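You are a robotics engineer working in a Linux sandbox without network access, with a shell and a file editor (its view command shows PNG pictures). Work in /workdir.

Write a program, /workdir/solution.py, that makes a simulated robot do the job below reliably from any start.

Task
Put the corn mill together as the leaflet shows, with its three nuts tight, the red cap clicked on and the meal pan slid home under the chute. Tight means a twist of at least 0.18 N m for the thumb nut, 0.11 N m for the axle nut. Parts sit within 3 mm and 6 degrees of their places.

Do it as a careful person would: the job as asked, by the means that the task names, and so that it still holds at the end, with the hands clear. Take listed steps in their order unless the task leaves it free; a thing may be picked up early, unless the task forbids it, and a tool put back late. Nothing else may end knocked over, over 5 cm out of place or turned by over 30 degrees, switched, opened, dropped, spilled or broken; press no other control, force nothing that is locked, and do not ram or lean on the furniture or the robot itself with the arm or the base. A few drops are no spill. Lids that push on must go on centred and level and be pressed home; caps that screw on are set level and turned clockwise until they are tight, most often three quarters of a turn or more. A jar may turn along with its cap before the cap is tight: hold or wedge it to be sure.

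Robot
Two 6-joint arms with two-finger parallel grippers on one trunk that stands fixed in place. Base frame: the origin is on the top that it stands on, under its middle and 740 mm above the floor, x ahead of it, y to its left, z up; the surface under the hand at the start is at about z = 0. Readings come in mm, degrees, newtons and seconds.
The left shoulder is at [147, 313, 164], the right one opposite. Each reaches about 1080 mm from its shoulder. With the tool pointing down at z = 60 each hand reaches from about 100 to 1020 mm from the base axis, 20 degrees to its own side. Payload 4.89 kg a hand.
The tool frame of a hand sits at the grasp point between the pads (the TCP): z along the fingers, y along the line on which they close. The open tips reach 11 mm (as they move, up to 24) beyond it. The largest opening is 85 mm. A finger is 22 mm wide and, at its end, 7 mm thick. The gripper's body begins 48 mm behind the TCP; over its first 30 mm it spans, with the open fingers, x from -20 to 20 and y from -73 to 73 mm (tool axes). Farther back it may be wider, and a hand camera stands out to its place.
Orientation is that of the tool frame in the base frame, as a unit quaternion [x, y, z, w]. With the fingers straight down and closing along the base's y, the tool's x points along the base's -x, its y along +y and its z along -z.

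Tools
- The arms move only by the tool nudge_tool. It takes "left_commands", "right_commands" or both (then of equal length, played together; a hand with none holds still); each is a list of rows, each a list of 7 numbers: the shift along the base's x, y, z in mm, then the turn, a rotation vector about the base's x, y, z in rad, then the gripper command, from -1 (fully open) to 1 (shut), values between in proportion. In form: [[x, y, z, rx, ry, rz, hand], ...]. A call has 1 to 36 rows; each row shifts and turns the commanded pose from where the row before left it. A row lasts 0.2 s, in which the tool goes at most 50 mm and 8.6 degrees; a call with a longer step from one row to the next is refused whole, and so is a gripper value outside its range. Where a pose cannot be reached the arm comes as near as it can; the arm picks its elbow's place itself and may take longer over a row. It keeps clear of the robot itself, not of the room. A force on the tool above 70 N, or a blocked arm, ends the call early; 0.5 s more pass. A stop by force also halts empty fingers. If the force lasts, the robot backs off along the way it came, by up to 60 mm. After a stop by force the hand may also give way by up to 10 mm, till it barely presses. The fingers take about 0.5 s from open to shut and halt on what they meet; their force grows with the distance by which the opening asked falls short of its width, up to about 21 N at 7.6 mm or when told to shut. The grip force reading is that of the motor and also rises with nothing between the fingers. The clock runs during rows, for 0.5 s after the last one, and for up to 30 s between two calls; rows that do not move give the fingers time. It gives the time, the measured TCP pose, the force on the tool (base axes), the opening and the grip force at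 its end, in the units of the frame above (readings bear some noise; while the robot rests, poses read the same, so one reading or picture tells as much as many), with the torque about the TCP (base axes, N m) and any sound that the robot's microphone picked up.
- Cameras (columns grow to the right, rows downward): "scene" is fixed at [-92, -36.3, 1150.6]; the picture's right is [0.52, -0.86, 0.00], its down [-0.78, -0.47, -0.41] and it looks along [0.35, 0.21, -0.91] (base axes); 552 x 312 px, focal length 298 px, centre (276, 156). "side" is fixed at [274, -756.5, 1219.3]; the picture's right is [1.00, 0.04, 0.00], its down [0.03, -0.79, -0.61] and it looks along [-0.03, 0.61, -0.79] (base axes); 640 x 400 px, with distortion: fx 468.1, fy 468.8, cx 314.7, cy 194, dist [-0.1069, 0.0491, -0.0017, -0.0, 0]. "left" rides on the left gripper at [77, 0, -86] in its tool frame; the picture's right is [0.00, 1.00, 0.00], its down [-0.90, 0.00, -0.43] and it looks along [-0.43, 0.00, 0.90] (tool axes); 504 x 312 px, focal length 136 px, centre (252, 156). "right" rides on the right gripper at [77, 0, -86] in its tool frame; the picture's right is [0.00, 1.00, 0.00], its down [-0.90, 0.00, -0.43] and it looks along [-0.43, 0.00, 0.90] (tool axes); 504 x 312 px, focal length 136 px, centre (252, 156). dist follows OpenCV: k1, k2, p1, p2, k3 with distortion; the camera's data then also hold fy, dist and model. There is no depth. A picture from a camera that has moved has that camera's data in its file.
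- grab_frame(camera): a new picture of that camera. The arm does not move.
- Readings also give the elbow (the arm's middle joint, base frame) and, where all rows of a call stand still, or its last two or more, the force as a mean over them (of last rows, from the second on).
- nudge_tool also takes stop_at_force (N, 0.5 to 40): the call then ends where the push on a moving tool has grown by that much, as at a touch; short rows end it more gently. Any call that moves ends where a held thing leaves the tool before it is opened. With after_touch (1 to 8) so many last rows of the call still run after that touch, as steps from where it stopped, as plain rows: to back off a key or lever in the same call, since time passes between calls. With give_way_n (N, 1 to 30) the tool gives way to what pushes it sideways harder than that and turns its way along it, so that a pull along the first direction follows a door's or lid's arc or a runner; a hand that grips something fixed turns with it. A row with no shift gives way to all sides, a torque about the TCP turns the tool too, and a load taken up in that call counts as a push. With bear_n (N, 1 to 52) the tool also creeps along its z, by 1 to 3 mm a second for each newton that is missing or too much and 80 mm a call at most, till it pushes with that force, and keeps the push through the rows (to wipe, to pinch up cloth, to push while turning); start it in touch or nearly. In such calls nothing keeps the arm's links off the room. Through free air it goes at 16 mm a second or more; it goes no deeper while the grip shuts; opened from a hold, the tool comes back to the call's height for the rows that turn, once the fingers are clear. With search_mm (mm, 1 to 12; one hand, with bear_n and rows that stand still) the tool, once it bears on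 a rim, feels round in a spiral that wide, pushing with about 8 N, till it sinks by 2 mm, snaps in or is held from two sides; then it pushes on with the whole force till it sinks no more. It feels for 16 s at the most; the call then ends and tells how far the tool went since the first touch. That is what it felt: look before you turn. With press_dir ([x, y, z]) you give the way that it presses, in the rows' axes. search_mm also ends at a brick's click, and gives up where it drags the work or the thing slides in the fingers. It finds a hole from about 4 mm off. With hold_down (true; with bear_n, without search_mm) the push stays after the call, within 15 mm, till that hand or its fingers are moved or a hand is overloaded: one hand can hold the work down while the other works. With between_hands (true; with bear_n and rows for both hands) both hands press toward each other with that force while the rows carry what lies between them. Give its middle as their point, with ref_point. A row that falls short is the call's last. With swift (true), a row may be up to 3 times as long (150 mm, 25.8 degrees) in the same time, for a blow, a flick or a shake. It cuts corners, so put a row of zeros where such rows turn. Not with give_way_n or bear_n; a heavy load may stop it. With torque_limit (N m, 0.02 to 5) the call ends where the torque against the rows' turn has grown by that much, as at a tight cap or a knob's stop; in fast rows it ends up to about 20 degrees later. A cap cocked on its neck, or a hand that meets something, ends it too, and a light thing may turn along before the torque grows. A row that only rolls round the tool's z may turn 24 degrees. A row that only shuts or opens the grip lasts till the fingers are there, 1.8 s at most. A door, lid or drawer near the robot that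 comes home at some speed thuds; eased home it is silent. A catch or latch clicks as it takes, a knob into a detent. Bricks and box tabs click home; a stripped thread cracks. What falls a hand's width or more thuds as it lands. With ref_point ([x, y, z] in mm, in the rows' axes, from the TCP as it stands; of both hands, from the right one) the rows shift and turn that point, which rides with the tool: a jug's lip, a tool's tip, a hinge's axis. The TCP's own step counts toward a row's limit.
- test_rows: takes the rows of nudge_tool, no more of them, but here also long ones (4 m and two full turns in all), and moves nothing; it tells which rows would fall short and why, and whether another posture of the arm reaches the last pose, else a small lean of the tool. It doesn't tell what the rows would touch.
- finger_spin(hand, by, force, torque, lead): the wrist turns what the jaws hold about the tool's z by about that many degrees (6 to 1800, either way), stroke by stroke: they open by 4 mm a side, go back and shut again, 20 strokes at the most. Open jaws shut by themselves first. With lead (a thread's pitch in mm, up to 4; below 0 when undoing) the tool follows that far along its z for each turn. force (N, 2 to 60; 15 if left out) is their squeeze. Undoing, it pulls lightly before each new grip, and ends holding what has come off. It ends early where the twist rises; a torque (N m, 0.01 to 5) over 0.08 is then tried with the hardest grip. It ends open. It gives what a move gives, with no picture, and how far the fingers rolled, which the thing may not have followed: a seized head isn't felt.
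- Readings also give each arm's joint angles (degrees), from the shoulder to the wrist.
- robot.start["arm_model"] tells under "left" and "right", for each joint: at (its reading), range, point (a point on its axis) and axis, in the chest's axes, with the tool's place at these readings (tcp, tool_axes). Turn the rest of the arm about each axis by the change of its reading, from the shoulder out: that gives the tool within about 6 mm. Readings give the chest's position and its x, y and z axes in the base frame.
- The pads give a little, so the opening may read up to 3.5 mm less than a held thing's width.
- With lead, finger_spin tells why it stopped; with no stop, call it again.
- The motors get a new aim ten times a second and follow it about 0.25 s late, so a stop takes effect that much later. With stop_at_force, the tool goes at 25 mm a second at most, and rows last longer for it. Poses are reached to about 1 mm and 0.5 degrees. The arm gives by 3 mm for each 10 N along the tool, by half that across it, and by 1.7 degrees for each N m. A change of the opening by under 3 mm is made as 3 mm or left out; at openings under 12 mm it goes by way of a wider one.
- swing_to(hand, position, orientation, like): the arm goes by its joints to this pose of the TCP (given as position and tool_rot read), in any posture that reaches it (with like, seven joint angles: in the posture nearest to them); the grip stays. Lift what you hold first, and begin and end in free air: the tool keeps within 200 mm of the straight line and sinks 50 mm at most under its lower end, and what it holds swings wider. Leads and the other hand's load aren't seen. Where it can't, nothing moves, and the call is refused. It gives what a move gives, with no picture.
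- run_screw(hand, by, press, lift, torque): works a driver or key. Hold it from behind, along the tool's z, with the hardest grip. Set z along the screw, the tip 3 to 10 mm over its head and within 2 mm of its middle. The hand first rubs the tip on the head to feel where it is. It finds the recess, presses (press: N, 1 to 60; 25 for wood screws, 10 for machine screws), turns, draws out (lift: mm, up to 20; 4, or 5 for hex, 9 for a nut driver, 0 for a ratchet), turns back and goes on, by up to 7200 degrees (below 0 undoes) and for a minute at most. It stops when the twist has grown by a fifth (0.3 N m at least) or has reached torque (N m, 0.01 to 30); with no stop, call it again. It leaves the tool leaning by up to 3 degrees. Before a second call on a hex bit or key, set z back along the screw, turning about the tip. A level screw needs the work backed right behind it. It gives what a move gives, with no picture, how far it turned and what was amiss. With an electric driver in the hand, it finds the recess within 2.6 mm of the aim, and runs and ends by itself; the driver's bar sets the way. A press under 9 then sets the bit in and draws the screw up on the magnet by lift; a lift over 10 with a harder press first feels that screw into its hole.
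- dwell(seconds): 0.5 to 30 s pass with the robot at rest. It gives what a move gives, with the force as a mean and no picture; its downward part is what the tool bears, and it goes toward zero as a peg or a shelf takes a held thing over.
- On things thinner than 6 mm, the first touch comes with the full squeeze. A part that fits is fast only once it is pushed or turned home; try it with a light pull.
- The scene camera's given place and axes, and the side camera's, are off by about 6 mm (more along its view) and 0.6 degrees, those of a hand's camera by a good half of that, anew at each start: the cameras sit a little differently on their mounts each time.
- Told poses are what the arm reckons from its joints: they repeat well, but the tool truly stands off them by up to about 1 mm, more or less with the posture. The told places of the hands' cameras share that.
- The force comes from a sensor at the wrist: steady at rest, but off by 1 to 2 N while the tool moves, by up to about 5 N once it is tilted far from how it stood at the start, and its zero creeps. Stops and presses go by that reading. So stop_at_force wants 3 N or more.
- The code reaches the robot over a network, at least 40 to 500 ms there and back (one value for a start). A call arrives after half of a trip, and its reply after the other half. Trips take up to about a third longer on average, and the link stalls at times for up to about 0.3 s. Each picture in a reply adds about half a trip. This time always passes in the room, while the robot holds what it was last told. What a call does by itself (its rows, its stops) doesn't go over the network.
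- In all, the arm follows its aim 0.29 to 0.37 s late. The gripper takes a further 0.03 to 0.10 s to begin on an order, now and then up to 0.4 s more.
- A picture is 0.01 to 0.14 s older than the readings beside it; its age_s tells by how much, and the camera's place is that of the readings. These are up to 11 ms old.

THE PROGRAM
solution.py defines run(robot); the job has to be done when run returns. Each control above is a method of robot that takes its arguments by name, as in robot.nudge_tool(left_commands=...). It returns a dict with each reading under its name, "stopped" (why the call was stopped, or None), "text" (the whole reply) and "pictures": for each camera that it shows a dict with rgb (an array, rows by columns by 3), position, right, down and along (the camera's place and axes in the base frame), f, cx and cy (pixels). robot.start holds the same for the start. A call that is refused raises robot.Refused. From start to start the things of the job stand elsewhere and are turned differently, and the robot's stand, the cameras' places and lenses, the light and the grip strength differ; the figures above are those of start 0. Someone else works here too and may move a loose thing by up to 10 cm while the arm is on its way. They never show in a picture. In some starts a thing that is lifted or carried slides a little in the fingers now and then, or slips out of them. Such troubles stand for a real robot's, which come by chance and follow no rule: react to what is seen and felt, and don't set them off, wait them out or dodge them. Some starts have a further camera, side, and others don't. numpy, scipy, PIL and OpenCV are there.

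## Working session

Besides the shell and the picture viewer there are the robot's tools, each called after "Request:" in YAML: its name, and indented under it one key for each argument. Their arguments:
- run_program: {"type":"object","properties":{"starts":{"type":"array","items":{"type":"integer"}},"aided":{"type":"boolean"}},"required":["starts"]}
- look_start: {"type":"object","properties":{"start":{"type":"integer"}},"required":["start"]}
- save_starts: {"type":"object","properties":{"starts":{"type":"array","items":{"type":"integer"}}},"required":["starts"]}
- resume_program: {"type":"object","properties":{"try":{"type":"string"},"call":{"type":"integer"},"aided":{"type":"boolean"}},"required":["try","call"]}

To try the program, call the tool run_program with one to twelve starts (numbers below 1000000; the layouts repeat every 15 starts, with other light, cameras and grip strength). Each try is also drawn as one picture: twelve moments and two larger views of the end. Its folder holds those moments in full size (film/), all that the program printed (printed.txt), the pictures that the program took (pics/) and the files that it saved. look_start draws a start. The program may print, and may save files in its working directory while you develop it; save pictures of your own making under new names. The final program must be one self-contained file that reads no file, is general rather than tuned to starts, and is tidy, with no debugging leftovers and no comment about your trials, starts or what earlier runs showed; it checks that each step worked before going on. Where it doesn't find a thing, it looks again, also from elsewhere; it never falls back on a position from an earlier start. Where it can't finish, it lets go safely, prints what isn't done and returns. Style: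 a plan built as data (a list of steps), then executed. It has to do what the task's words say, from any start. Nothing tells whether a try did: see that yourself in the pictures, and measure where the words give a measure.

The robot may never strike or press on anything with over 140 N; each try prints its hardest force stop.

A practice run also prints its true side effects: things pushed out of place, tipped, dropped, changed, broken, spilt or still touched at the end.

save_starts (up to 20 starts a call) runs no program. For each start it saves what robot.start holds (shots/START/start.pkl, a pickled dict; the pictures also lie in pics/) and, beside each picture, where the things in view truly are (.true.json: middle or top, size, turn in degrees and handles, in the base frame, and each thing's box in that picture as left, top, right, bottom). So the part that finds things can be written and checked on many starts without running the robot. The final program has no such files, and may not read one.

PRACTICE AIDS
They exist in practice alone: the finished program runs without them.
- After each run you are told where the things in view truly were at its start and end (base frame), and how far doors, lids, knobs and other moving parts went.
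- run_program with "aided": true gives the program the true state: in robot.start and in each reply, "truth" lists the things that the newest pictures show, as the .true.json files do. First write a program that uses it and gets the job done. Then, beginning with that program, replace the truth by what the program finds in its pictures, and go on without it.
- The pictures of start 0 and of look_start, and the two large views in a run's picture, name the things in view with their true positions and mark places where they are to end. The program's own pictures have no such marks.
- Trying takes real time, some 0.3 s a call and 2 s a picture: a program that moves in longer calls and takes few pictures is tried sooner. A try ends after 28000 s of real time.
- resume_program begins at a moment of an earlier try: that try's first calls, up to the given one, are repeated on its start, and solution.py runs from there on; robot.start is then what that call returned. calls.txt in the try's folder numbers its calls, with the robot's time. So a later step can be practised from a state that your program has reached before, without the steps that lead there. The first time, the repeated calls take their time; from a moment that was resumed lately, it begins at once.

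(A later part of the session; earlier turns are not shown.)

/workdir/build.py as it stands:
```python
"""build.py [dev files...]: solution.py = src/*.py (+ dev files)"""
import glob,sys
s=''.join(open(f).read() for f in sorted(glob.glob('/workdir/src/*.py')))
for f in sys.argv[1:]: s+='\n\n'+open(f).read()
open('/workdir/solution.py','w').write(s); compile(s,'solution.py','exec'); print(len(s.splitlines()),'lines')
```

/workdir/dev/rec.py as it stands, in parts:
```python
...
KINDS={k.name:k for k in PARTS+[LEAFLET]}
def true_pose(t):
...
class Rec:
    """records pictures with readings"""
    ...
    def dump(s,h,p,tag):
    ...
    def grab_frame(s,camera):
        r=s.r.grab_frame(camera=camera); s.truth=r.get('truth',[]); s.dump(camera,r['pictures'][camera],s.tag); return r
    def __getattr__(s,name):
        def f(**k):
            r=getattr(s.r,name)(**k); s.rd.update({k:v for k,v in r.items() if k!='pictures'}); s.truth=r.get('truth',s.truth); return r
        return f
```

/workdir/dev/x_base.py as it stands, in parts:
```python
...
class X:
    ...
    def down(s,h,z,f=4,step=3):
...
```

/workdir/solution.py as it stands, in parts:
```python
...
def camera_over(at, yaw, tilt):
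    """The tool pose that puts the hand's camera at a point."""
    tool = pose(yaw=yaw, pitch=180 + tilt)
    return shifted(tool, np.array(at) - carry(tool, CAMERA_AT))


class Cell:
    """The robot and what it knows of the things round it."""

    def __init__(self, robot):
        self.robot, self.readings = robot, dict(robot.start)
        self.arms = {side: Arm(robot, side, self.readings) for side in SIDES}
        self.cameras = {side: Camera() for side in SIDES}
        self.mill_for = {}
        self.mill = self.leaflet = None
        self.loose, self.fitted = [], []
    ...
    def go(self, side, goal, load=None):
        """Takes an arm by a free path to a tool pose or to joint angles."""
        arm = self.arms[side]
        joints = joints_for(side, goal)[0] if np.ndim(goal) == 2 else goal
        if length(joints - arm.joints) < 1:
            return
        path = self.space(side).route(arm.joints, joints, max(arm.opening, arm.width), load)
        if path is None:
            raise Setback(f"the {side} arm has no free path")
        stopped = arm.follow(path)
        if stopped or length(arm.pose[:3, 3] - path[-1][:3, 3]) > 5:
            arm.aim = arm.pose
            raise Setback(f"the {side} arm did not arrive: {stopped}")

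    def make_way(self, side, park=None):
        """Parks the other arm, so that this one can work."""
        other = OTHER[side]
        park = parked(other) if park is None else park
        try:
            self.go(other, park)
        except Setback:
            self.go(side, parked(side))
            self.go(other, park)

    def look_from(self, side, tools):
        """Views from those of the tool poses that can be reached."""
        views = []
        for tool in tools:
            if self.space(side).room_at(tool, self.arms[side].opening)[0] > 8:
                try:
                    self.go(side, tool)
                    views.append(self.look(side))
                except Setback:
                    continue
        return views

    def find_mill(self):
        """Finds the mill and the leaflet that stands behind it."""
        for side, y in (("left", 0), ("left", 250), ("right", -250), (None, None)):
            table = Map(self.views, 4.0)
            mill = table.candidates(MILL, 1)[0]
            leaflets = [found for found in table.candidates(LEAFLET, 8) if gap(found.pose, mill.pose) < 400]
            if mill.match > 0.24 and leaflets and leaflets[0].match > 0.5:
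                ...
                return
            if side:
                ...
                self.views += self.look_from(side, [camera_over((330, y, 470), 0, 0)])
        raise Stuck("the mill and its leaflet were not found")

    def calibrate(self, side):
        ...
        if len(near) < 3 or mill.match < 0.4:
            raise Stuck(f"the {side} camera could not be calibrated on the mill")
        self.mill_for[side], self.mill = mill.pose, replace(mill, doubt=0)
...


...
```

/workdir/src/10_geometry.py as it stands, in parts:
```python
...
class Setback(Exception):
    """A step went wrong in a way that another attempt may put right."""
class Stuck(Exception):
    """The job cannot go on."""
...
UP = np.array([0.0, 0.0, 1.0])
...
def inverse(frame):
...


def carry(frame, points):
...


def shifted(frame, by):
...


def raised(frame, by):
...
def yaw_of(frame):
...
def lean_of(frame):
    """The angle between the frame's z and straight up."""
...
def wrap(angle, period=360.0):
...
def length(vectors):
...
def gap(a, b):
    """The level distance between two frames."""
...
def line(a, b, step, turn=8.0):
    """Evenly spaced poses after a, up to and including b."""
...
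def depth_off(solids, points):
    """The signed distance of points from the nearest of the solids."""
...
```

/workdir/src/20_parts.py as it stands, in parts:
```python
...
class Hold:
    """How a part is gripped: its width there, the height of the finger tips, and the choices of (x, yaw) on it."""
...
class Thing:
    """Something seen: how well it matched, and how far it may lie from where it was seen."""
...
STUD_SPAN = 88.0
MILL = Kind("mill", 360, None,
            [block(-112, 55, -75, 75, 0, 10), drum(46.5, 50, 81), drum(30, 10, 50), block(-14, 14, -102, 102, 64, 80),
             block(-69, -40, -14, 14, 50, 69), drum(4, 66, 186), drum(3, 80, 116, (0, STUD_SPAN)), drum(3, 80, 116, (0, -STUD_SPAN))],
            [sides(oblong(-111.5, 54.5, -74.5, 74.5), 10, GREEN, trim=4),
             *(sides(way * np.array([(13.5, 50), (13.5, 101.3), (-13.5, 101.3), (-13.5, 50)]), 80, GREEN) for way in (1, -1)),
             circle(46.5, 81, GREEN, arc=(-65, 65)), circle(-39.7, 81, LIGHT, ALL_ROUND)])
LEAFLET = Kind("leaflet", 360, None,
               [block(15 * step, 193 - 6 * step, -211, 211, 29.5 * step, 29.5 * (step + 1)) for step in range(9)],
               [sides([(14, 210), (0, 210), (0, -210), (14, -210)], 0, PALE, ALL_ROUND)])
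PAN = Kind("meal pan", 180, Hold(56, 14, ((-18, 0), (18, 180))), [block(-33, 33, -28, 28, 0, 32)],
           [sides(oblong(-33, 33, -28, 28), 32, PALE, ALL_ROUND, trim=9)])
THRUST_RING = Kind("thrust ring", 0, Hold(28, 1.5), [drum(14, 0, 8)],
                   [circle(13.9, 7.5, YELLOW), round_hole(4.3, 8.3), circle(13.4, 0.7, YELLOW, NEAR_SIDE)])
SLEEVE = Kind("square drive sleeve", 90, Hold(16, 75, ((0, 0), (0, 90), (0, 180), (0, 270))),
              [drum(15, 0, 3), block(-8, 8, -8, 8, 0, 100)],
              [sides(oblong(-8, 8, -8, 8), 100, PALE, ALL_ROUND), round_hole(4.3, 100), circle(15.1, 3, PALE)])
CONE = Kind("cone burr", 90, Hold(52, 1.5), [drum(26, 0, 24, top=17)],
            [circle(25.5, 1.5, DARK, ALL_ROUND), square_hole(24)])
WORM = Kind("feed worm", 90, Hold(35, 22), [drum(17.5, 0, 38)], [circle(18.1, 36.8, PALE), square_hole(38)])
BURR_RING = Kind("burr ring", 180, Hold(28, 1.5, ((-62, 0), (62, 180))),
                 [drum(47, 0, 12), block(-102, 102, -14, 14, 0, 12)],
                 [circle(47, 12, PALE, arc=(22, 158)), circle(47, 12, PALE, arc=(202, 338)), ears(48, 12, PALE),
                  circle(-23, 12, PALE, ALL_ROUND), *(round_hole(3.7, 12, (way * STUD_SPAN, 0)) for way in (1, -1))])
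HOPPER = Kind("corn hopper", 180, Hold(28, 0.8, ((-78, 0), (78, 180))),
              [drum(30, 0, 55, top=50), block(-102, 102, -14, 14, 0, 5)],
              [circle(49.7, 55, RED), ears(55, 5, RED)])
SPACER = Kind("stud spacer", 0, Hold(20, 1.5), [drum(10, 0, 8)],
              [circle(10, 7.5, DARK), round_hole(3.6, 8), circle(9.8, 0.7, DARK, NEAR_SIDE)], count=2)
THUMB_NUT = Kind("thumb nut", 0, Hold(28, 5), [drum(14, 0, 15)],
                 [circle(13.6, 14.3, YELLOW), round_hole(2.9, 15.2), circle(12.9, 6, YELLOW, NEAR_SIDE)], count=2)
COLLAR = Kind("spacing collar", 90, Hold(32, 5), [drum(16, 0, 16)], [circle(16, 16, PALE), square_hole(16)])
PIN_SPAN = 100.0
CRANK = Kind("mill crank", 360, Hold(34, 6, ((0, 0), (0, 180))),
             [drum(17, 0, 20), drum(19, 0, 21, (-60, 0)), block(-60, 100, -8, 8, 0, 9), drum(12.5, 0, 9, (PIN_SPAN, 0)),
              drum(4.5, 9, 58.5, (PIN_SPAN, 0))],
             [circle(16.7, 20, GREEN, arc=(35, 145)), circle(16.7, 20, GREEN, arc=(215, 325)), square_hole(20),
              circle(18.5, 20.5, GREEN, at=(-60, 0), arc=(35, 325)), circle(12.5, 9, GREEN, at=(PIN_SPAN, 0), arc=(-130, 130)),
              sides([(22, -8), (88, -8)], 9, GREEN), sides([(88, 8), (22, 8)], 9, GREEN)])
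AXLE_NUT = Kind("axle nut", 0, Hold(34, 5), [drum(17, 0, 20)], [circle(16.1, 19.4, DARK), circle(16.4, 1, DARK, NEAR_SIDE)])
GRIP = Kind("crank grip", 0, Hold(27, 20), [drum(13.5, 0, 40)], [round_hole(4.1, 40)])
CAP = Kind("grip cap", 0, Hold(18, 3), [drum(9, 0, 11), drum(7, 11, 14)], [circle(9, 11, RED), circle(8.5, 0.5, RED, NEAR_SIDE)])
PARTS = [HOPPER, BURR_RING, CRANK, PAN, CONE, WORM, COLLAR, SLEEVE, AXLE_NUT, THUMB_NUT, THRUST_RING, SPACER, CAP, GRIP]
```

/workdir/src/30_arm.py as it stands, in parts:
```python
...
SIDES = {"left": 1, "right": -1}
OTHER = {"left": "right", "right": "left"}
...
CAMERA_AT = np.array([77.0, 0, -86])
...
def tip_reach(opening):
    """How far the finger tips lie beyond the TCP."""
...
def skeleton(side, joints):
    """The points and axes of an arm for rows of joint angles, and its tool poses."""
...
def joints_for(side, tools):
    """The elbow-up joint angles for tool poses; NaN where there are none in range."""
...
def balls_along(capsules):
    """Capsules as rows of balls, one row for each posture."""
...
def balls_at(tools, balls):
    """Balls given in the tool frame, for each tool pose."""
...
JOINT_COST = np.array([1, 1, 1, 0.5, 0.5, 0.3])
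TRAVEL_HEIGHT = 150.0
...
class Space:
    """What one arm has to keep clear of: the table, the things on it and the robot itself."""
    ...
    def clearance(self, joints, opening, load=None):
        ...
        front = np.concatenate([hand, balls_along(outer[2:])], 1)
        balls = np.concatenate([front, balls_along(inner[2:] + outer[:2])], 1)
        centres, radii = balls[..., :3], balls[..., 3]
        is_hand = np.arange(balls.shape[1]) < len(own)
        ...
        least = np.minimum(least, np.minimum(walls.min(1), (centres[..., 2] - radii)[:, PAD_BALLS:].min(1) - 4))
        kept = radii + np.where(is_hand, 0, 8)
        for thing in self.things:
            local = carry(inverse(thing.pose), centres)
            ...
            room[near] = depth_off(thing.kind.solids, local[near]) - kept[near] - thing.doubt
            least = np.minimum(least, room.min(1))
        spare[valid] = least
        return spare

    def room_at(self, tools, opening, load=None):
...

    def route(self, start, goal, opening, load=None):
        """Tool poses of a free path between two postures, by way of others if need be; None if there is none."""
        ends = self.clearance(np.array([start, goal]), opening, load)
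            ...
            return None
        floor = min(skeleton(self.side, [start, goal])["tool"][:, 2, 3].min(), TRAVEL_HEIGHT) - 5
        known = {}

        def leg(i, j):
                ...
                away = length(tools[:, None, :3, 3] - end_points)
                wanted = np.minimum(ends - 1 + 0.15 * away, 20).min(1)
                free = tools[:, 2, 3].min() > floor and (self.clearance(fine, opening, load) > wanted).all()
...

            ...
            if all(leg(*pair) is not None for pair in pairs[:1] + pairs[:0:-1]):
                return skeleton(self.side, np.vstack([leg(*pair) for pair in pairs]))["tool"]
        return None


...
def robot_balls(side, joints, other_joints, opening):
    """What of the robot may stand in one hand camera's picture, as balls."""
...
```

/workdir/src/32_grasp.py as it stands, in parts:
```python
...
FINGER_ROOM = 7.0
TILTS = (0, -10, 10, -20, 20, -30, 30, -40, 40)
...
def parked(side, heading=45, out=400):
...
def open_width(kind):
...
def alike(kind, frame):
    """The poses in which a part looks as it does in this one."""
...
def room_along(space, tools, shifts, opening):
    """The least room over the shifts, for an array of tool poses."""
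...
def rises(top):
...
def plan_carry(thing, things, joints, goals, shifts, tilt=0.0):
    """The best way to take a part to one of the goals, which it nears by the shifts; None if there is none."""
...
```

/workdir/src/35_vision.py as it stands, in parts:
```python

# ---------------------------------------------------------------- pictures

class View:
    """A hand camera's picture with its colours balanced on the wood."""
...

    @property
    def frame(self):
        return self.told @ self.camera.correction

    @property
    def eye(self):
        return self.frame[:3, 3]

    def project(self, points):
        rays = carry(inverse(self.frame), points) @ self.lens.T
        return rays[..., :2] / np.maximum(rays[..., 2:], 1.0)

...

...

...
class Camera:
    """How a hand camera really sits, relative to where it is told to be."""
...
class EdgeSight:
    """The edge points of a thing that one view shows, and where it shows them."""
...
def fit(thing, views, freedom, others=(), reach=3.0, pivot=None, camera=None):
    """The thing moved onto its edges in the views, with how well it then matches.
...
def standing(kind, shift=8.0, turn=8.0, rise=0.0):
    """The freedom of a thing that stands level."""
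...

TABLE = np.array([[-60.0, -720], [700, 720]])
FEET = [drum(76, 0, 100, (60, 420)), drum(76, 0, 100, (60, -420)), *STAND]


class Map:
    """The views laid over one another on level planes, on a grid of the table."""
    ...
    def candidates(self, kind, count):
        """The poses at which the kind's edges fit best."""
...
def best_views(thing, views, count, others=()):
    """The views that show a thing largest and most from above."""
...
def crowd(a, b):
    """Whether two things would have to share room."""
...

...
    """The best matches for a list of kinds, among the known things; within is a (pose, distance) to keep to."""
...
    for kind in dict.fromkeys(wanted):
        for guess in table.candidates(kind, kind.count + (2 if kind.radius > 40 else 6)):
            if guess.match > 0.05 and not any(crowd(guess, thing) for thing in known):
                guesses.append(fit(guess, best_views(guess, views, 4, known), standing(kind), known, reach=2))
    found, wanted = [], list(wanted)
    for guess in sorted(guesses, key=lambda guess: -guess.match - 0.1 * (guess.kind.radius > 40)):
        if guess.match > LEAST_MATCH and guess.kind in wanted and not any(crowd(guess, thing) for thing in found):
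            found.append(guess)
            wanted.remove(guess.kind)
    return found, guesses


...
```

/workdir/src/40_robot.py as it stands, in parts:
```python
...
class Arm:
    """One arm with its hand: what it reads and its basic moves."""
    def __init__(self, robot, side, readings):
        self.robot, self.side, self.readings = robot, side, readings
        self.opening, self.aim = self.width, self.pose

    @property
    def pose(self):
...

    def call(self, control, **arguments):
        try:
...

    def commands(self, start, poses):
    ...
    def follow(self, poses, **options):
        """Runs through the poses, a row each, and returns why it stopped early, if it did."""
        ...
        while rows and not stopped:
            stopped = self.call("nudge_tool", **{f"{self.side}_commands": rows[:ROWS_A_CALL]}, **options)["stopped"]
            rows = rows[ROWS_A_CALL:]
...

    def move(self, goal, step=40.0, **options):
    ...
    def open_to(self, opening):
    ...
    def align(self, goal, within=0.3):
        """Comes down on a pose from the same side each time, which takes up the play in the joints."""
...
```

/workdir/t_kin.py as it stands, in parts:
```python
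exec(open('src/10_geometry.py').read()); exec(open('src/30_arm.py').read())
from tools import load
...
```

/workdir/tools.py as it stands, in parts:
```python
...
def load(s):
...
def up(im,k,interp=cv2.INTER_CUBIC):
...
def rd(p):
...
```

```bash
cd /workdir; python - <<'E'
s=open('src/30_arm.py').read()
s=s.replace('''        balls = np.concatenate([front, balls_along(inner[2:] + outer[:2])], 1)
''','''        shoulder = balls_along(inner[2:])
        balls = np.concatenate([front, balls_along(outer[:2]), shoulder], 1)
''')
s=s.replace('''        kept = radii + np.where(is_hand, 0, 8)
''','''        is_shoulder = np.arange(balls.shape[1]) >= balls.shape[1] - shoulder.shape[1]
        kept = radii + np.where(is_hand | is_shoulder, 0, 8)
''')
s=s.replace('''            least = np.minimum(least, room.min(1))
''','''            least = np.minimum(least, np.where(is_shoulder & (room > 0), 50, room).min(1))
''')
s=s.replace('''    def route(self, start, goal, opening, load=None):
        """Tool poses of a free path between two postures, by way of others if need be; None if there is none."""''','''    def route(self, start, goal, opening, load=None, berth=20.0):
        """Tool poses of a free path between two postures, by way of others if need be; None if there is none."""''')
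s=s.replace("np.minimum(ends - 1 + 0.15 * away, 20)","np.minimum(ends - 2 + berth / 130 * away, berth)")
s=s.replace('''                return skeleton(self.side, np.vstack([leg(*pair) for pair in pairs]))["tool"]
        return None''','''                return skeleton(self.side, np.vstack([leg(*pair) for pair in pairs]))["tool"]
        return self.route(start, goal, opening, load, 5.0) if berth > 5 else None''')
s=s.replace("floor = min(skeleton(self.side, [start, goal])[\"tool\"][:, 2, 3].min(), TRAVEL_HEIGHT) - 5","floor = min(skeleton(self.side, [start, goal])[\"tool\"][:, 2, 3].min(), TRAVEL_HEIGHT) - 5")
open('src/30_arm.py','w').write(s)

s=open('src/35_vision.py').read()
a=s.index('def spot_parts')
s=s[:a]+'''def spot_parts(views, wanted, known, area=TABLE):
    """The best matches for a list of kinds, in the room that the known things leave."""
    table, guesses = Map(views, 2.0, known, area), []
    for kind in dict.fromkeys(wanted):
        for guess in table.candidates(kind, kind.count + (2 if kind.radius > 40 else 6)):
            if guess.match > 0.05:
                guesses.append(fit(guess, best_views(guess, views, 4, known), standing(kind), known, reach=2))
    found, wanted = [], list(wanted)
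    for guess in sorted(guesses, key=lambda guess: -guess.match - 0.1 * (guess.kind.radius > 40)):
        if guess.match > FOUND and guess.kind in wanted and not any(crowd(guess, thing) for thing in [*found, *known]):
            found.append(replace(guess, doubt=1.0))
            wanted.remove(guess.kind)
    return found
'''
s=s.replace('''TABLE = np.array([[-60.0, -720], [700, 720]])
''','''TABLE = np.array([[-60.0, -720], [700, 720]])
FOUND = 0.3
''')
open('src/35_vision.py','w').write(s)

s=open('src/20_parts.py').read()
s=s.replace("Hold(56, 14, ((-18, 0), (18, 180)))","Hold(56, 14, ((-18, 0), (18, 180), (-12, 0), (12, 180), (0, 0), (0, 180)))")
s+='''LOOKALIKE = {THRUST_RING: THUMB_NUT, THUMB_NUT: THRUST_RING, WORM: COLLAR, COLLAR: WORM}
'''
open('src/20_parts.py','w').write(s)

s=open('src/40_robot.py').read()
s=s.replace('''    def call(self''','''    @property
    def twist(self):
        return self.readings[f"{self.side}_torque"][2]

    @property
    def roll_room(self):
        """How far the wrist can still turn clockwise and anticlockwise."""
        ahead, back = self.readings[f"{self.side} joints allow a turn about the tool's z of"]
        return ahead, -back

    def call(self''')
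s=s.replace('''        self.opening, self.aim = self.width, self.pose
''','''        self.opening, self.aim, self.load = self.width, self.pose, None
''')
open('src/40_robot.py','w').write(s)
E
cat > src/50_cell.py <<'E'


# ---------------------------------------------------------------- the work place

# Camera places (x, y on the arm's own side, z), with the hand's yaw and tilt, for looking over the table.
SURVEY = [(400, 130, 300, 0, 0), (170, 150, 300, 0, 10), (250, 350, 300, 0, 20), (430, 420, 300, 0, 0), (230, 580, 300, 0, 25)]
FURTHER = [(100, 620, 300, 60, 20), (400, 600, 300, 0, 0), (560, 330, 340, 180, 0), (330, 250, 280, 90, 0), (120, 220, 280, 0, 25),
           (200, 20, 300, 0, 10), (400, 0, 320, 180, 0)]
# Tool places (x, z) and yaws over the mill, for calibrating a camera.
CALIBRATION = [(0, 215, 0), (0, 215, 90), (0, 215, 180), (0, 215, 270), (100, 140, 0), (-100, 140, 180)]
MOVED_BY = 150.0


def camera_over(at, yaw, tilt):
    """The tool pose that puts the hand's camera at a point."""
    tool = pose(yaw=yaw, pitch=180 + tilt)
    return shifted(tool, np.array(at) - carry(tool, CAMERA_AT))


@dataclass
class Load:
    """A part in the fingers, with its pose in the tool frame."""
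    kind: Kind
    pose: np.ndarray

    @property
    def balls(self):
        return np.c_[carry(self.pose, self.kind.balls[:, :3]), self.kind.balls[:, 3]]


class Cell:
    """The robot and what it knows of the things round it."""

    def __init__(self, robot):
        self.robot, self.readings = robot, dict(robot.start)
        self.arms = {side: Arm(robot, side, self.readings) for side in SIDES}
        self.cameras = {side: Camera() for side in SIDES}
        self.mill = self.leaflet = None
        self.mill_for, self.loose, self.fitted, self.table_points = {}, [], [], []

    @property
    def fixed(self):
        return [thing for thing in (self.mill, self.leaflet, *self.fitted) if thing]

    @property
    def things(self):
        return self.fixed + self.loose

    @property
    def joints(self):
        return {side: arm.joints for side, arm in self.arms.items()}

    @property
    def unfitted(self):
        return [kind for kind in PARTS for _ in range(kind.count - sum(thing.kind is kind for thing in self.fitted))]

    def others(self, thing):
        return [other for other in self.things if other is not thing]

    def space(self, side, without=None):
        return Space(side, self.others(without), self.arms[OTHER[side]].joints)

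    def view(self, side, picture):
        arm = self.arms[side]
        return View(picture, self.cameras[side], robot_balls(side, arm.joints, self.arms[OTHER[side]].joints, arm.width))

    def look(self, side):
        return self.view(side, self.robot.grab_frame(camera=side)["pictures"][side])

    def go(self, side, goal):
        """Takes an arm by a free path to a tool pose or to joint angles."""
        arm = self.arms[side]
        joints = joints_for(side, goal)[0] if np.ndim(goal) == 2 else goal
        if length(joints - arm.joints) < 1:
            return
        opening = arm.width if arm.load else max(arm.opening, arm.width)
        path = self.space(side).route(arm.joints, joints, opening, arm.load.balls if arm.load else None)
        if path is None:
            raise Setback(f"the {side} arm has no free path")
        stopped = arm.follow([*path, path[-1]])
        if stopped or length(arm.pose[:3, 3] - path[-1][:3, 3]) > 5:
            arm.aim = arm.pose
            raise Setback(f"the {side} arm did not arrive: {stopped}")

    def make_way(self, side, park=None):
        """Parks the other arm, so that this one can work."""
        other = OTHER[side]
        park = parked(other) if park is None else park
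        try:
            self.go(other, park)
        except Setback:
            self.go(side, parked(side))
            self.go(other, park)

    def look_from(self, side, tools):
        """Views from those of the tool poses that can be reached."""
        views = []
        for tool in tools:
            if self.space(side).room_at(tool, self.arms[side].opening)[0] > 8:
                try:
                    self.go(side, tool)
                    views.append(self.look(side))
                except Setback:
                    continue
        return views

    def look_over(self, side, places):
        sign = SIDES[side]
        return self.look_from(side, [camera_over((x, y * sign, z), yaw * sign, tilt) for x, y, z, yaw, tilt in places])

    def find_mill(self):
        """Finds the mill and the leaflet that stands behind it."""
        views = [self.view(side, self.robot.start["pictures"][side]) for side in SIDES]
        for side, y in (("left", 0), ("left", 250), ("right", 250), (None, None)):
            table = Map(views, 4.0)
            mill = table.candidates(MILL, 1)[0]
            leaflets = [found for found in table.candidates(LEAFLET, 8) if gap(found.pose, mill.pose) < 400]
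            if mill.match > 0.24 and leaflets and leaflets[0].match > 0.5:
                self.mill, self.leaflet = replace(mill, doubt=8), replace(leaflets[0], doubt=10)
                return
            if side:
                self.make_way(side)
                views += self.look_over(side, [(330, y, 470, 0, 0)])
        raise Stuck("the mill and its leaflet were not found")

    def calibrate(self, side):
        """Finds how the hand's camera sits and where the mill is for this arm; returns views of its side of the table."""
        self.make_way(side)
        tools = np.array([self.mill.pose @ pose((x, 0, z), yaw, 180) for x, z, yaw in CALIBRATION])
        near = self.look_from(side, tools[np.argsort(-np.nan_to_num(joints_for(side, tools)[:, 5]))])
        wide, mill = self.look_over(side, SURVEY), self.mill
        for views, reach in ((near, 5), (near + wide[:2], 2)):
            mill = fit(mill, views, standing(MILL, rise=0.7), reach=reach, camera=self.cameras[side])
        if len(near) < 3 or mill.match < 0.4:
            raise Stuck(f"the {side} camera could not be calibrated on the mill")
        self.mill_for[side], self.mill = mill.pose, replace(mill, doubt=0)
        return near + wide

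    def prepare(self):
        """Calibrates both cameras and finds everything."""
        self.find_mill()
        views = [view for side in SIDES for view in self.calibrate(side)]
        leaflet = fit(self.leaflet, best_views(self.leaflet, views, 5), standing(LEAFLET), reach=4)
        self.leaflet = replace(leaflet, doubt=3) if leaflet.match > 0.4 else self.leaflet
        self.survey(views)
        self.table_points = [thing.pose[:2, 3] for thing in self.things]

    def survey(self, views=()):
        """Finds the loose parts in the views, and looks from other places while any is missing."""
        views = list(views)
        rounds = [(side, places) for places in ((FURTHER,) if views else (SURVEY, FURTHER)) for side in SIDES]
        for side, places in [*rounds, (None, None)]:
            if len(views) > len(SURVEY):
                self.loose = spot_parts(views, self.unfitted, self.fixed)
                if len(self.loose) == len(self.unfitted):
                    return
            if side:
                self.make_way(side)
                views += self.look_over(side, places)

    def review(self, view, target):
        """Follows the loose parts in a view to where they are now; says whether the target is still in its place."""
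        in_place = False
        for thing in sorted(self.loose, key=lambda thing: thing is not target):
            others = self.others(thing)
            if thing is not target and (gap(thing.pose, target.pose) > 220 or EdgeSight(view, thing, others).share < 0.9):
                continue
            seen = fit(thing, [view], standing(thing.kind), others)
            if seen.match > FOUND:
                in_place |= thing is target
            else:
                area = thing.pose[:2, 3] + (MOVED_BY + thing.kind.radius) * np.array([[-1], [1]])
                found = spot_parts([view], [thing.kind], others, area)
                if not found and thing is target:
                    self.loose.remove(thing)
                    raise Setback(f"the {thing.kind.name} is no longer where it was")
                seen = found[0] if found else thing
            thing.pose = seen.pose
        return in_place
E
cat > src/60_carry.py <<'E'


# ---------------------------------------------------------------- taking and setting down

CLEAR_HEIGHT = 150.0
TOUCH = 4.0


def holds(arm):
    return arm.load is not None and arm.load.kind.hold.width - 4.5 < arm.width < arm.load.kind.hold.width + 3


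def held_pose(arm):
    return arm.pose @ arm.load.pose


def tool_for(arm, part_pose):
    return part_pose @ inverse(arm.load.pose)


def high_over(cell, side, tool, without=None, opening=None):
    """The highest free pose straight over a tool pose, up to the height that clears every loose part."""
    space, high = cell.space(side, without), raised(tool, 40)
    for rise in np.linspace(40, max(CLEAR_HEIGHT - tool[2, 3], 70), 5):
        if space.room_at(raised(tool, rise), opening or cell.arms[side].opening)[0] > 0:
            high = raised(tool, rise)
    return high


def come_down(arm, goal, gently):
    """Goes down to a pose, feeling its way over the last stretch; returns whether it met something."""
    if arm.aim[2, 3] > goal[2, 3] + gently + 5 and arm.move(raised(goal, gently), 30):
        return True
    return bool(arm.move(goal, 5, stop_at_force=TOUCH + 1))


def pick(cell, thing, plan):
    """Grips a part and lifts it."""
    side, kind = plan.side, thing.kind
    arm = cell.arms[side]
    cell.make_way(side, plan.park)
    arm.opening = open_width(kind)
    cell.go(side, high_over(cell, side, thing.pose @ plan.grasp, thing))
    views = [cell.look(side)]
    if not cell.review(views[0], thing):
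        raise Setback(f"the {kind.name} has been moved")
    grasp = thing.pose @ plan.grasp
    if room_along(cell.space(side, thing), grasp[None], rises(70), arm.opening)[0] < -2:
        raise Setback(f"something is in the way of the {kind.name}")
    if come_down(arm, grasp, kind.height - kind.hold.low + 8):
        raise Setback(f"the fingers met something over the {kind.name}")
    views.append(cell.look(side))
    seen = fit(thing, views, standing(kind, rise=0.5), cell.others(thing))
    if kind in LOOKALIKE:
        tell_apart(cell, thing, seen, views)
    if seen.match < FOUND or gap(seen.pose, thing.pose) > FINGER_ROOM / 2:
        raise Setback(f"the {kind.name} is not between the fingers")
    arm.load = Load(kind, squared_up(inverse(arm.pose) @ seen.pose, plan.grasp, kind))
    cell.loose.remove(thing)
    arm.open_to(0)
    if not holds(arm):
        raise Setback(f"the {kind.name} was not gripped")
    stopped = arm.follow([*line(arm.aim, raised(arm.aim, 12), 6), *line(raised(arm.aim, 12), high_over(cell, side, arm.aim, None, arm.width), 30)])
    if stopped or not holds(arm):
        raise Setback(f"the {kind.name} did not come up with the hand")


def tell_apart(cell, thing, seen, views):
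    """Swaps a part's name with its lookalike's if close views show that they were mixed up."""
    rival = fit(replace(thing, kind=LOOKALIKE[thing.kind]), views, standing(thing.kind, rise=0.5), cell.others(thing))
    twins = [other for other in cell.loose if other.kind is rival.kind]
    if twins and rival.match > seen.match:
        min(twins, key=lambda other: other.match).kind = thing.kind
        thing.kind, thing.pose, thing.match = rival.kind, rival.pose, 1.0
        raise Setback(f"that is a {rival.kind.name}")


def squared_up(held, grasp, kind):
    """A part's pose in the tool frame once the closing pads have centred it, and turned it if it has flats."""
    if len(kind.hold.spots) < len(Hold.spots):
        along = (grasp @ held)[:3, 3] * [1, 1, 1]
        held = inverse(grasp) @ pose(along)
        pad = carry(held, (grasp[0, 3], 0, 0))
    else:
        pad = held[:3, 3]
    return shifted(held, (0, -pad[1], 0))


def let_go(cell, side):
    """Opens the fingers and draws them straight up."""
    arm = cell.arms[side]
    kind, arm.load = arm.load.kind, None
    arm.open_to(kind.hold.width + 10)
    withdraw(cell, side)


def withdraw(cell, side):
    """Raises the hand clear of whatever stands under it."""
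    arm = cell.arms[side]
    arm.aim = arm.pose
    if gap(arm.aim, cell.mill.pose) < 130:
        top = max(thing.pose[2, 3] + thing.kind.height for thing in [cell.mill, *cell.fitted])
        foot = held_pose(arm)[2, 3] if arm.load else arm.aim[2, 3] - tip_reach(arm.width)
        goal = raised(arm.aim, max(top + 12 - foot, 0))
    else:
        goal = high_over(cell, side, arm.aim, None, arm.width) if arm.aim[2, 3] < CLEAR_HEIGHT - 30 else arm.aim
    if goal[2, 3] > arm.aim[2, 3] + 1:
        arm.follow([*line(arm.aim, raised(arm.aim, 1), 6), *line(raised(arm.aim, 1), goal, 25), goal])


def set_down(cell, side, goal):
    """Stands the held part on the table."""
    arm = cell.arms[side]
    kind = arm.load.kind
    cell.go(side, high_over(cell, side, tool_for(arm, goal), None, arm.width))
    measure_load(cell, side)
    tool = tool_for(arm, goal)
    come_down(arm, raised(tool, 6), 20)
    arm.move(raised(tool, -1), 2, stop_at_force=TOUCH)
    if not holds(arm) or held_pose(arm)[2, 3] > 8:
        raise Setback(f"the {kind.name} did not reach the table")
    let_go(cell, side)
    cell.loose.append(Thing(kind, goal))


def free_spots(cell, thing):
    """Poses on the table, between the things that stood on it, with the most room round the part first."""
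    hull = cv2.convexHull(np.array(cell.table_points, np.float32))
    places = [(x, y, 0) for x in range(150, 500, 20) for y in range(-400, 401, 20) if cv2.pointPolygonTest(hull, (x, y), True) > 25]
    spots = np.array([pose(at, yaw) for at in places for yaw in (range(0, 180, 45) if thing.kind.radius > 45 else [0])])
    ground = balls_at(spots, thing.kind.balls[thing.kind.balls[:, 2] < 5])[..., :3]
    room = depth_off(FEET, ground).min(1) - 60
    for other in cell.others(thing):
        room = np.minimum(room, depth_off(other.kind.solids, carry(inverse(other.pose), ground)).min(1))
    worth = np.minimum(room, 60) - length(spots[:, :2, 3] - thing.pose[:2, 3]) / 40
    chosen = []
    for spot in spots[np.argsort(-worth)][:(room > 22).sum()]:
        if len(chosen) < 12 and all(gap(spot, other) > 45 for other in chosen):
            chosen.append(spot)
    return chosen


def turns_of(kind, spot):
    """The ways round in which a part can stand at a spot."""
    return np.array([spot @ pose(yaw=yaw) for yaw in range(0, 360, 180 if kind.radius > 45 else 30)])


def measure_load(cell, side):
    """Looks at the held part, which may have slid or swung between the pads; returns the view."""
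    arm = cell.arms[side]
    view, kind = cell.look(side), arm.load.kind
    pads = arm.pose @ pose((0, 0, tip_reach(kind.hold.width) - 4))
    swing = 3.0 if kind.radius > 40 else 0.5
    seen = fit(Thing(kind, held_pose(arm)), [view], (0.3, 0.2, 2.5, 0, swing, 0.3), reach=5, pivot=pads)
    if not holds(arm) or seen.match < 0.15:
        raise Setback(f"the {kind.name} does not sit in the fingers as it did")
    arm.load.pose = inverse(arm.pose) @ seen.pose
    return view


def stage(cell, thing, suits=lambda moved: True):
    """Moves a part to a free spot that suits, with the hand leaning if need be; says whether it found a way."""
    spots = [spot for spot in free_spots(cell, thing) if suits(replace(thing, pose=spot))]
    for tilt in TILTS if spots else ():
        goals = np.vstack([turns_of(thing.kind, spot) for spot in spots[:4]])
        plan = plan_carry(thing, cell.things, cell.joints, goals, rises(70), tilt)
        if plan:
            pick(cell, thing, plan)
            set_down(cell, plan.side, plan.goal)
            return True
    return False


def put_back(cell, side):
    """Stands the held part on any free spot that the hand can reach as it holds it."""
    arm = cell.arms[side]
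    thing = Thing(arm.load.kind, held_pose(arm))
    for spot in free_spots(cell, thing):
        goals = turns_of(thing.kind, spot)
        room = room_along(cell.space(side), tool_for(arm, goals), rises(70), open_width(thing.kind))
        if room.max() > 3:
            return set_down(cell, side, goals[room.argmax()])
    raise Stuck(f"there is no room to put the {thing.kind.name} down")
E
cat > src/70_fit.py <<'E'


# ---------------------------------------------------------------- fitting a part to the mill

SEAT_PLAY = 2.5
PAN_START = -37.0


@dataclass
class Step:
    """One part's fitting: its seat in the mill's frame, and the height of its foot where it meets its axle, stud or pin."""
    kind: Kind
    skill: callable
    seat: tuple
    entry: float = 0.0
    yaw: float = 0.0
    lowest: float = 0.0
    pitch: float = 0.0
    twist: float = 0.0

    def seat_pose(self, mill):
        return mill @ pose(self.seat, self.yaw)

    def shifts(self, mill):
        """The places, relative to the seat, that the part goes through in the fingers."""
        if self.kind is PAN:
            return [mill[:3, :3] @ by for by in ((0, 0, 0), (PAN_START, 0, 0), (PAN_START, 0, 45), (PAN_START, 0, 90))]
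        low, high = max(self.lowest, self.seat[2]), self.entry + 20
        return [(0, 0, z - self.seat[2]) for z in np.linspace(low, high, int((high - low) / 30) + 2)]


def at_height(frame, z):
    return raised(frame, z - frame[2, 3])


def bring_over(cell, side, step, start):
    """Carries the held part to a pose over its seat, the way round that leaves the hand most room; returns the seat."""
    arm, mill = cell.arms[side], cell.mill_for[side]
    seats = alike(step.kind, step.seat_pose(mill))
    tools = tool_for(arm, seats)
    room = room_along(cell.space(side), tools, step.shifts(mill), open_width(step.kind))
    effort = length((joints_for(side, shifted(tools, start)) - arm.joints) * JOINT_COST)
    best = np.nan_to_num(np.minimum(room, 10) - effort / 50, nan=-np.inf).argmax()
    if room[best] < -4:
        raise Setback(f"there is no room for the hand at the seat of the {step.kind.name}")
    cell.go(side, shifted(tools[best], start))
    return seats[best]


def sink(arm, z, slow=()):
    """Lowers the held part till its foot is at z or it meets something, most gently round the given heights."""
    offset = arm.aim[2, 3] - (arm.aim @ arm.load.pose)[2, 3]
    heights, foot = [], arm.aim[2, 3] - offset
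    while foot > z:
        foot = max(foot - (1.6 if any(-2 < foot - height < 7 for height in slow) else 4.5), z)
        heights.append(foot)
    stopped = heights and arm.follow([at_height(arm.aim, height + offset) for height in heights], stop_at_force=TOUCH)
    if not holds(arm):
        raise Setback(f"the {arm.load.kind.name} left the fingers")
    return bool(stopped)


def thread_on(arm, step, seat, z):
    """Takes the held part down over its axle, stud or pin till its foot is at z."""
    edges = (step.entry, 173, z) if step.entry > 173 > z else (step.entry, z)
    for nudge in ((0, 0, 0), (0, 0, 5), (0, 0, -5)):
        arm.align(tool_for(arm, at_height(seat @ pose(yaw=nudge[2] * (step.kind.period == 90)), step.entry + 4)))
        for _ in range(3):
            sink(arm, z - 1.5, edges)
            before = held_pose(arm)[2, 3]
            if before < z + SEAT_PLAY:
                return
            arm.stay(3, bear_n=8, search_mm=4)
            if held_pose(arm)[2, 3] > before - 3.5:
                break
        if held_pose(arm)[2, 3] < z + SEAT_PLAY:
            return
        arm.move(raised(arm.aim, step.entry + 7 - held_pose(arm)[2, 3]), 12)
    raise Setback(f"the {step.kind.name} does not go on")


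def approach(cell, side, step):
    """Brings the held part over its seat and measures it there; returns the seat."""
    seat = bring_over(cell, side, step, (0, 0, step.entry + 20 - step.seat[2]))
    view = measure_load(cell, side)
    if step.kind in (GRIP, CAP):
        seat = shifted(seat, pin_offset(cell, side, view))
    return seat


def pin_offset(cell, side, view):
    """How far the crank's pin stands from where it would with the crank pointing straight ahead."""
    crank = next(thing for thing in cell.fitted if thing.kind is CRANK)
    straight = cell.mill_for[side] @ pose((0, 0, crank.pose[2, 3] - cell.mill_for[side][2, 3]))
    held = Thing(cell.arms[side].load.kind, held_pose(cell.arms[side]))
    seen = replace(crank, pose=straight @ pose(yaw=yaw_of(crank.pose) - yaw_of(straight)))
    for reach in (8, 3):
        seen = fit(seen, [view], (0.4, 0.4, 0.5, 0, 0, 6), [held, *cell.others(crank)], reach=reach)
    if seen.match < 0.1:
        raise Setback("the crank cannot be made out")
    crank.pose = seen.pose
    return (carry(seen.pose, (PIN_SPAN, 0, 0)) - carry(straight, (PIN_SPAN, 0, 0))) * [1, 1, 0]


def slip_on(cell, side, step):
    """Slips a part over the axle, a stud or the pin, down to its seat or as far as the hand can follow."""
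    arm = cell.arms[side]
    seat = approach(cell, side, step)
    thread_on(arm, step, seat, max(step.lowest, seat[2, 3]))
    if held_pose(arm)[2, 3] < seat[2, 3] - 2 * SEAT_PLAY:
        raise Setback(f"the {step.kind.name} sits too low")
    return seat


def slide_in(cell, side, step):
    """Stands the pan between its rails and slides it to the stop."""
    arm, ahead = cell.arms[side], cell.mill_for[side][:3, 0]
    seat = bring_over(cell, side, step, PAN_START * ahead + 90 * UP)
    measure_load(cell, side)
    start = shifted(seat, PAN_START * ahead)
    arm.move(tool_for(arm, raised(start, 80)))
    come_down(arm, tool_for(arm, raised(start, 12)), 5)
    sink(arm, start[2, 3] - 1, [start[2, 3]])
    if held_pose(arm)[2, 3] > start[2, 3] + SEAT_PLAY:
        raise Setback("the pan does not stand between its rails")
    arm.move(raised(arm.pose, 0.7))
    goal = shifted(arm.aim, (4 - PAN_START) * ahead)
    near = shifted(goal, -10 * ahead)
    arm.follow([*line(arm.aim, near, 4), *line(near, goal, 1.5)], stop_at_force=TOUCH)
    if not holds(arm) or gap(held_pose(arm), seat) > 4:
        arm.move(tool_for(arm, raised(start, 1)), 10)
        raise Setback("the pan does not slide home")
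    return seat


def screw_on(cell, side, step):
    """Sets a nut on its thread, runs it down and tightens it."""
    arm = cell.arms[side]
    seat = approach(cell, side, step)
    start = step.entry - THREAD_LEAD_IN[step.kind]
    thread_on(arm, step, seat, start)
    needed, turned = (start - step.seat[2]) / step.pitch * 360, 0.0
    slack = arm.twist
    while turned < 2 * needed:
        turn, tight = stroke(arm, step, regrip=True)
        turned += turn
        if tight and tighten(arm, step, slack):
            if turned < 0.6 * needed:
                raise Setback(f"the {step.kind.name} binds before it is down")
            return seat
    raise Setback(f"the {step.kind.name} does not get tight")


THREAD_LEAD_IN = {THUMB_NUT: 5.0, AXLE_NUT: 6.0}
ROLL_A_ROW, ROLL_MARGIN = 23.5, 15.0


def rolls(start, angle, pitch, step=ROLL_A_ROW):
    """Poses that turn the hand clockwise, seen from above, and follow a thread down."""
    count = int(np.ceil(abs(angle) / step))
    return [raised(start, -pitch * turn / 360) @ pose(yaw=turn) for turn in np.linspace(0, angle, count + 1)[1:]]


def stroke(arm, step, regrip):
    """Takes a new hold on the nut and turns it as far as the wrist goes; returns the turn and whether it met resistance."""
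    ahead, back = (room - ROLL_MARGIN for room in arm.roll_room)
    if back > 30:
        arm.opening = step.kind.hold.width + 8
        backward = [arm.aim, *rolls(arm.aim, -back, 0)]
        rows = arm.commands(arm.aim, backward)
        arm.aim, ahead = backward[-1], ahead + back
    else:
        rows = []
    arm.opening = 0
    forward = [arm.aim, *rolls(arm.aim, ahead, step.pitch)]
    stopped = arm.call("nudge_tool", **{f"{arm.side}_commands": rows + arm.commands(arm.aim, forward)}, torque_limit=0.06)["stopped"]
    arm.aim = arm.pose if stopped else forward[-1]
    if not holds(arm):
        raise Setback(f"the {step.kind.name} left the fingers")
    return ahead + ROLL_MARGIN - arm.roll_room[0], bool(stopped)


def tighten(arm, step, slack):
    """Turns on slowly till the nut bears the twist that it needs, and a good half more; says whether it got there."""
    for _ in range(8):
        missing = 1.5 * step.twist - (arm.twist - slack)
        if missing <= 0:
            return True
        if arm.roll_room[0] < 20:
            return False
        arm.follow(rolls(arm.aim, float(np.clip(missing / 0.013, 3, 10)), 0, 2.5))
    return False


def click_on(cell, side, step):
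    """Sets the cap on the pin and presses it till it clicks."""
    arm = cell.arms[side]
    seat = approach(cell, side, step)
    arm.align(tool_for(arm, at_height(seat, step.entry + 4)))
    sink(arm, seat[2, 3], [step.entry, step.entry - 4])
    arm.stay(3, bear_n=25, search_mm=3)
    if held_pose(arm)[2, 3] > seat[2, 3] + SEAT_PLAY:
        raise Setback("the cap does not click on")
    return seat
E
cat > src/80_plan.py <<'E'


# ---------------------------------------------------------------- the job

AXLE_TOP, STUD_TOP, PIN_TOP = 186.0, 116.0, 210.5
STUDS = (STUD_SPAN, -STUD_SPAN)
PLAN = [
    Step(PAN, slide_in, (-71, 0, 10)),
    Step(THRUST_RING, slip_on, (0, 0, 63), AXLE_TOP, lowest=121),
    Step(SLEEVE, slip_on, (0, 0, 71), AXLE_TOP),
    Step(CONE, slip_on, (0, 0, 74), AXLE_TOP, lowest=124),
    Step(WORM, slip_on, (0, 0, 98), AXLE_TOP),
    Step(BURR_RING, slip_on, (0, 0, 80), AXLE_TOP, yaw=90),
    Step(HOPPER, slip_on, (0, 0, 92), AXLE_TOP, yaw=90),
    *(Step(SPACER, slip_on, (0, y, 97), STUD_TOP) for y in STUDS),
    *(Step(THUMB_NUT, screw_on, (0, y, 105), STUD_TOP, pitch=1.0, twist=0.18) for y in STUDS),
    Step(COLLAR, slip_on, (0, 0, 136), AXLE_TOP),
    Step(CRANK, slip_on, (0, 0, 152), AXLE_TOP),
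    Step(AXLE_NUT, screw_on, (0, 0, 173), AXLE_TOP, pitch=1.25, twist=0.11),
    Step(GRIP, slip_on, (PIN_SPAN, 0, 161), PIN_TOP),
    Step(CAP, click_on, (PIN_SPAN, 0, 202), PIN_TOP),
]
ATTEMPTS = 10


def fetch(cell, step):
    """Takes the step's part in a grasp in which it can be fitted; returns the side of the arm that holds it."""
    mill = cell.mill.pose

    def plan_for(thing, things):
        return plan_carry(thing, things, cell.joints, alike(step.kind, step.seat_pose(mill)), step.shifts(mill))

    for _ in range(4):
        if not any(thing.kind is step.kind for thing in cell.loose):
            cell.survey()
        parts = [thing for thing in cell.loose if thing.kind is step.kind]
        if not parts:
            raise Stuck(f"the {step.kind.name} was not found")
        plans = [(plan, thing) for thing in parts if (plan := plan_for(thing, cell.things))]
        if plans:
            plan, thing = max(plans, key=lambda pair: pair[0].worth)
            pick(cell, thing, plan)
            return plan.side
        part = parts[0]
        neighbours = sorted((thing for thing in cell.loose if thing is not part), key=lambda thing: gap(thing.pose, part.pose) - thing.kind.radius)
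        if not (stage(cell, part, lambda moved: plan_for(moved, cell.others(part))) or any(stage(cell, thing) for thing in neighbours[:2])):
            break
    raise Stuck(f"the {step.kind.name} cannot be reached")


def recover(cell):
    """Gets both hands clear and empty after a setback."""
    for side, arm in cell.arms.items():
        if arm.load and not holds(arm):
            kind, last = arm.load.kind, held_pose(arm)
            arm.load = None
            arm.open_to(max(open_width(kind), arm.width + 6))
            cell.loose.append(Thing(kind, pose((*last[:2, 3], 0), yaw_of(last))))
        withdraw(cell, side)
        if arm.load:
            put_back(cell, side)


def carry_out(cell, step):
    for attempt in range(ATTEMPTS):
        try:
            if attempt:
                recover(cell)
            side = fetch(cell, step)
            seat = step.skill(cell, side, step)
            cell.fitted.append(Thing(step.kind, seat, doubt=0))
            let_go(cell, side)
            return side
        except Setback as setback:
            print(f"{step.kind.name}: {setback}")
    raise Stuck(f"the {step.kind.name} could not be fitted")


def run(robot):
    cell, todo = Cell(robot), list(PLAN)
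    try:
        cell.prepare()
        while todo:
            carry_out(cell, todo[0])
            todo.pop(0)
    except (Stuck, Setback) as reason:
        print(f"Not done: {', '.join(step.kind.name for step in todo)} ({reason})")
E
cat > dev/log.py <<'E'
import traceback
LOG=open('log.txt','w',buffering=1); G={}
def say(*a): print(f"[{G['R'].rd['clock']:.0f}]",*a,file=LOG)
def print(*a,file=None,_p=print):
    if file: _p(*a,file=file)
    else: say('!!',*a)
def tru(kind,near):
    T=[t for t in G['R'].truth if t['name']==kind.name]
    return min(T,key=lambda t:length(true_pose(t)[:3,3]-near[:3,3])) if T else None
def diff(kind,est,frame=None):
    t=tru(kind,est)
    if not t: return 'no truth'
    P=true_pose(t); d=P[:3,3]-est[:3,3]
    if frame is not None: d=d@frame[:3,:3]
    return f"true-est {d.round(1)} yaw {wrap(yaw_of(P)-yaw_of(est),kind.period) if kind.period else 0:.1f} tilt {t['tilt']}/{lean_of(est):.1f}"
def wrapf(name,before=None,after=None):
    f=globals()[name]
    def g(*a,**k):
        s=before(*a,**k) if before else None
        r=f(*a,**k)
        if after: after(r,s,*a,**k)
        return r
    globals()[name]=g
def _pick0(cell,thing,plan):
    G['R'].tag='pick '+thing.kind.name; say('PICK',thing.kind.name,thing.pose[:2,3].round(),plan.side,'lean %.0f'%(180-lean_of(plan.grasp)),'worth %.1f'%plan.worth,'park %.0f'%-plan.park[0],'call',G['R'].calls)
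def _pick1(r,s,cell,thing,plan):
    a=cell.arms[plan.side]; say('  lifted w',a.width,'held',a.load.pose[:3,3],diff(a.load.kind,held_pose(a),a.pose))
wrapf('pick',_pick0,_pick1)
def _m0(cell,side): G['R'].tag='held '+cell.arms[side].load.kind.name; return cell.arms[side].load.pose.copy()
def _m1(r,s,cell,side):
    a=cell.arms[side]; say('  measured',(a.load.pose-s)[:3,3],'match %.2f'%G['match'],diff(a.load.kind,held_pose(a),a.pose))
wrapf('measure_load',_m0,_m1)
def _f1(r,s,*a,**k): G['match']=r.match
wrapf('fit',None,_f1)
def _s1(r,s,arm,z,slow=()):
    h=held_pose(arm); say('  sink to %.1f'%z,'stop' if r else 'free','foot',(h[:3,3]-G['c'].mill_for[arm.side][:3,3]*[1,1,0]).round(1),'F',arm.force,diff(arm.load.kind,h),G['R'].sound)
wrapf('sink',None,_s1)
def _st1(r,s,arm,step,regrip=None): say('  stroke',np.round(r[0]),r[1],'T',arm.twist,'F',arm.force,'w',arm.width,diff(arm.load.kind,held_pose(arm)),G['R'].sound)
wrapf('stroke',None,_st1)
def _t1(r,s,arm,step,slack): say('  tighten',r,'T',arm.twist,'slack',slack,G['R'].sound)
wrapf('tighten',None,_t1)
def _p1(r,s,cell,side,view): say('  pin',r,'match %.2f'%G['match'],diff(CRANK,next(t for t in cell.fitted if t.kind is CRANK).pose))
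wrapf('pin_offset',None,_p1)
_stay=Arm.stay
def stay(self,rows=1,**o):
    p=self.pose; r=_stay(self,rows,**o)
    if o: say('  stay',o,'moved',(self.pose-p)[:3,3].round(1),'F',self.force,(r or '')[:70],diff(self.load.kind,held_pose(self)) if self.load else '',G['R'].sound)
    return r
Arm.stay=stay
def _c1(r,s,cell,step):
    G['R'].tag='done '+step.kind.name; cell.look(r)
    t=tru(step.kind,cell.fitted[-1].pose); m=cell.mill.pose
    say('DONE',step.kind.name,t and ((true_pose(t)[:3,3]-m[:3,3]*[1,1,0]).round(1),t['yaw'],t['tilt']),'call',G['R'].calls)
    pickle.dump(dict(cams={h:cell.cameras[h].correction for h in SIDES},mill=cell.mill.pose,mill_for=cell.mill_for,leaflet=cell.leaflet.pose,pts=cell.table_points,
       loose=[(t.kind.name,t.pose,t.match) for t in cell.loose],fitted=[(t.kind.name,t.pose) for t in cell.fitted],call=G['R'].calls,opening={h:cell.arms[h].opening for h in SIDES}),open(f'state{len(cell.fitted):02d}.pkl','wb'))
wrapf('carry_out',None,_c1)
_prepare=Cell.prepare
def prepare(self):
    G['c']=self
    if 'STATE' in globals():
        S=pickle.loads(STATE); self.mill=Thing(MILL,S['mill'],doubt=0); self.mill_for=S['mill_for']; self.leaflet=Thing(LEAFLET,S['leaflet'],doubt=3); self.table_points=S['pts']
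        for h in SIDES: self.cameras[h].correction=S['cams'][h]
        self.loose=[Thing(KINDS[n],p,m) for n,p,m in S['loose']]; self.fitted=[Thing(KINDS[n],p,doubt=0) for n,p in S['fitted']]; return
    G['R'].tag='cal'; _prepare(self)
    say('prepared',{h:self.mill_for[h][:3,3] for h in SIDES},len(self.loose),[(t.kind.name,round(t.match,2)) for t in self.loose if t.match<.45])
Cell.prepare=prepare
if 'STATE' in globals(): PLAN=PLAN[len(pickle.loads(STATE)['fitted']):]
_run=run
def run(robot):
    G['R']=Rec(robot)
    try: _run(G['R'])
    except Exception: say('CRASH',traceback.format_exc())
    say('END')
E
python - <<'E'
s=open('/workdir/dev/rec.py').read()
s=s.replace("s.n=0;","s.n=0; s.calls=0; s.sound='';").replace("r=s.r.grab_frame(camera=camera);","r=s.r.grab_frame(camera=camera); s.calls+=1;")
s=s.replace("r=getattr(s.r,name)(**k);","r=getattr(s.r,name)(**k); s.calls+=1; s.sound=' '.join(l for l in r['text'].split('\\n') if 'sound' in l or 'heard' in l or 'click' in l);")
open('/workdir/dev/rec.py','w').write(s)
E
python build.py dev/rec.py dev/log.py; grep -n "joints allow" -r runs/015_start14/printed.txt | head -2; python - <<'E'
import sys; sys.path.insert(0,'/workdir')
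from tools import load
print([k for k in load(0)])
E
grep -h "stroke" runs/015_start14/printed.txt | head -3
```

```text
1665 lines
13:["right joints allow a turn about the tool's z of"]
['stopped', 'text', 'clock', 'left_position', 'left_tool_rot', 'left_contact_force', 'left_torque', 'left_gripper_width', 'left_gripper_force', 'left_joint angles', 'left_elbow', 'right_position', 'right_tool_rot', 'right_contact_force', 'right_torque', 'right_gripper_width', 'right_gripper_force', 'right_joint angles', 'right_elbow', 'chest position', 'chest axes', 'pictures', 'arm_model']
[390] stroke 240.0 -110.0 j6 159.8 [ -0.1 -88.1 142.4] F [-1.5 -0.3  3.1] T [-0.05, -0.06, 0.02] w 27.4 34.1 |  
[398] stroke 10.0 -330.0 j6 154.5 [  0.3 -88.  141.1] F [-1.1 -0.8  3.1] T [-0.01, -0.05, 0.01] w 28.1 33.5 |  
[405] stroke 20.0 -330.0 j6 159.6 [  0.3 -87.9 139.6] F [-0.6 -0.1  0.6] T [-0.05, -0.19, 0.01] w 27.4 34.6 |  
```

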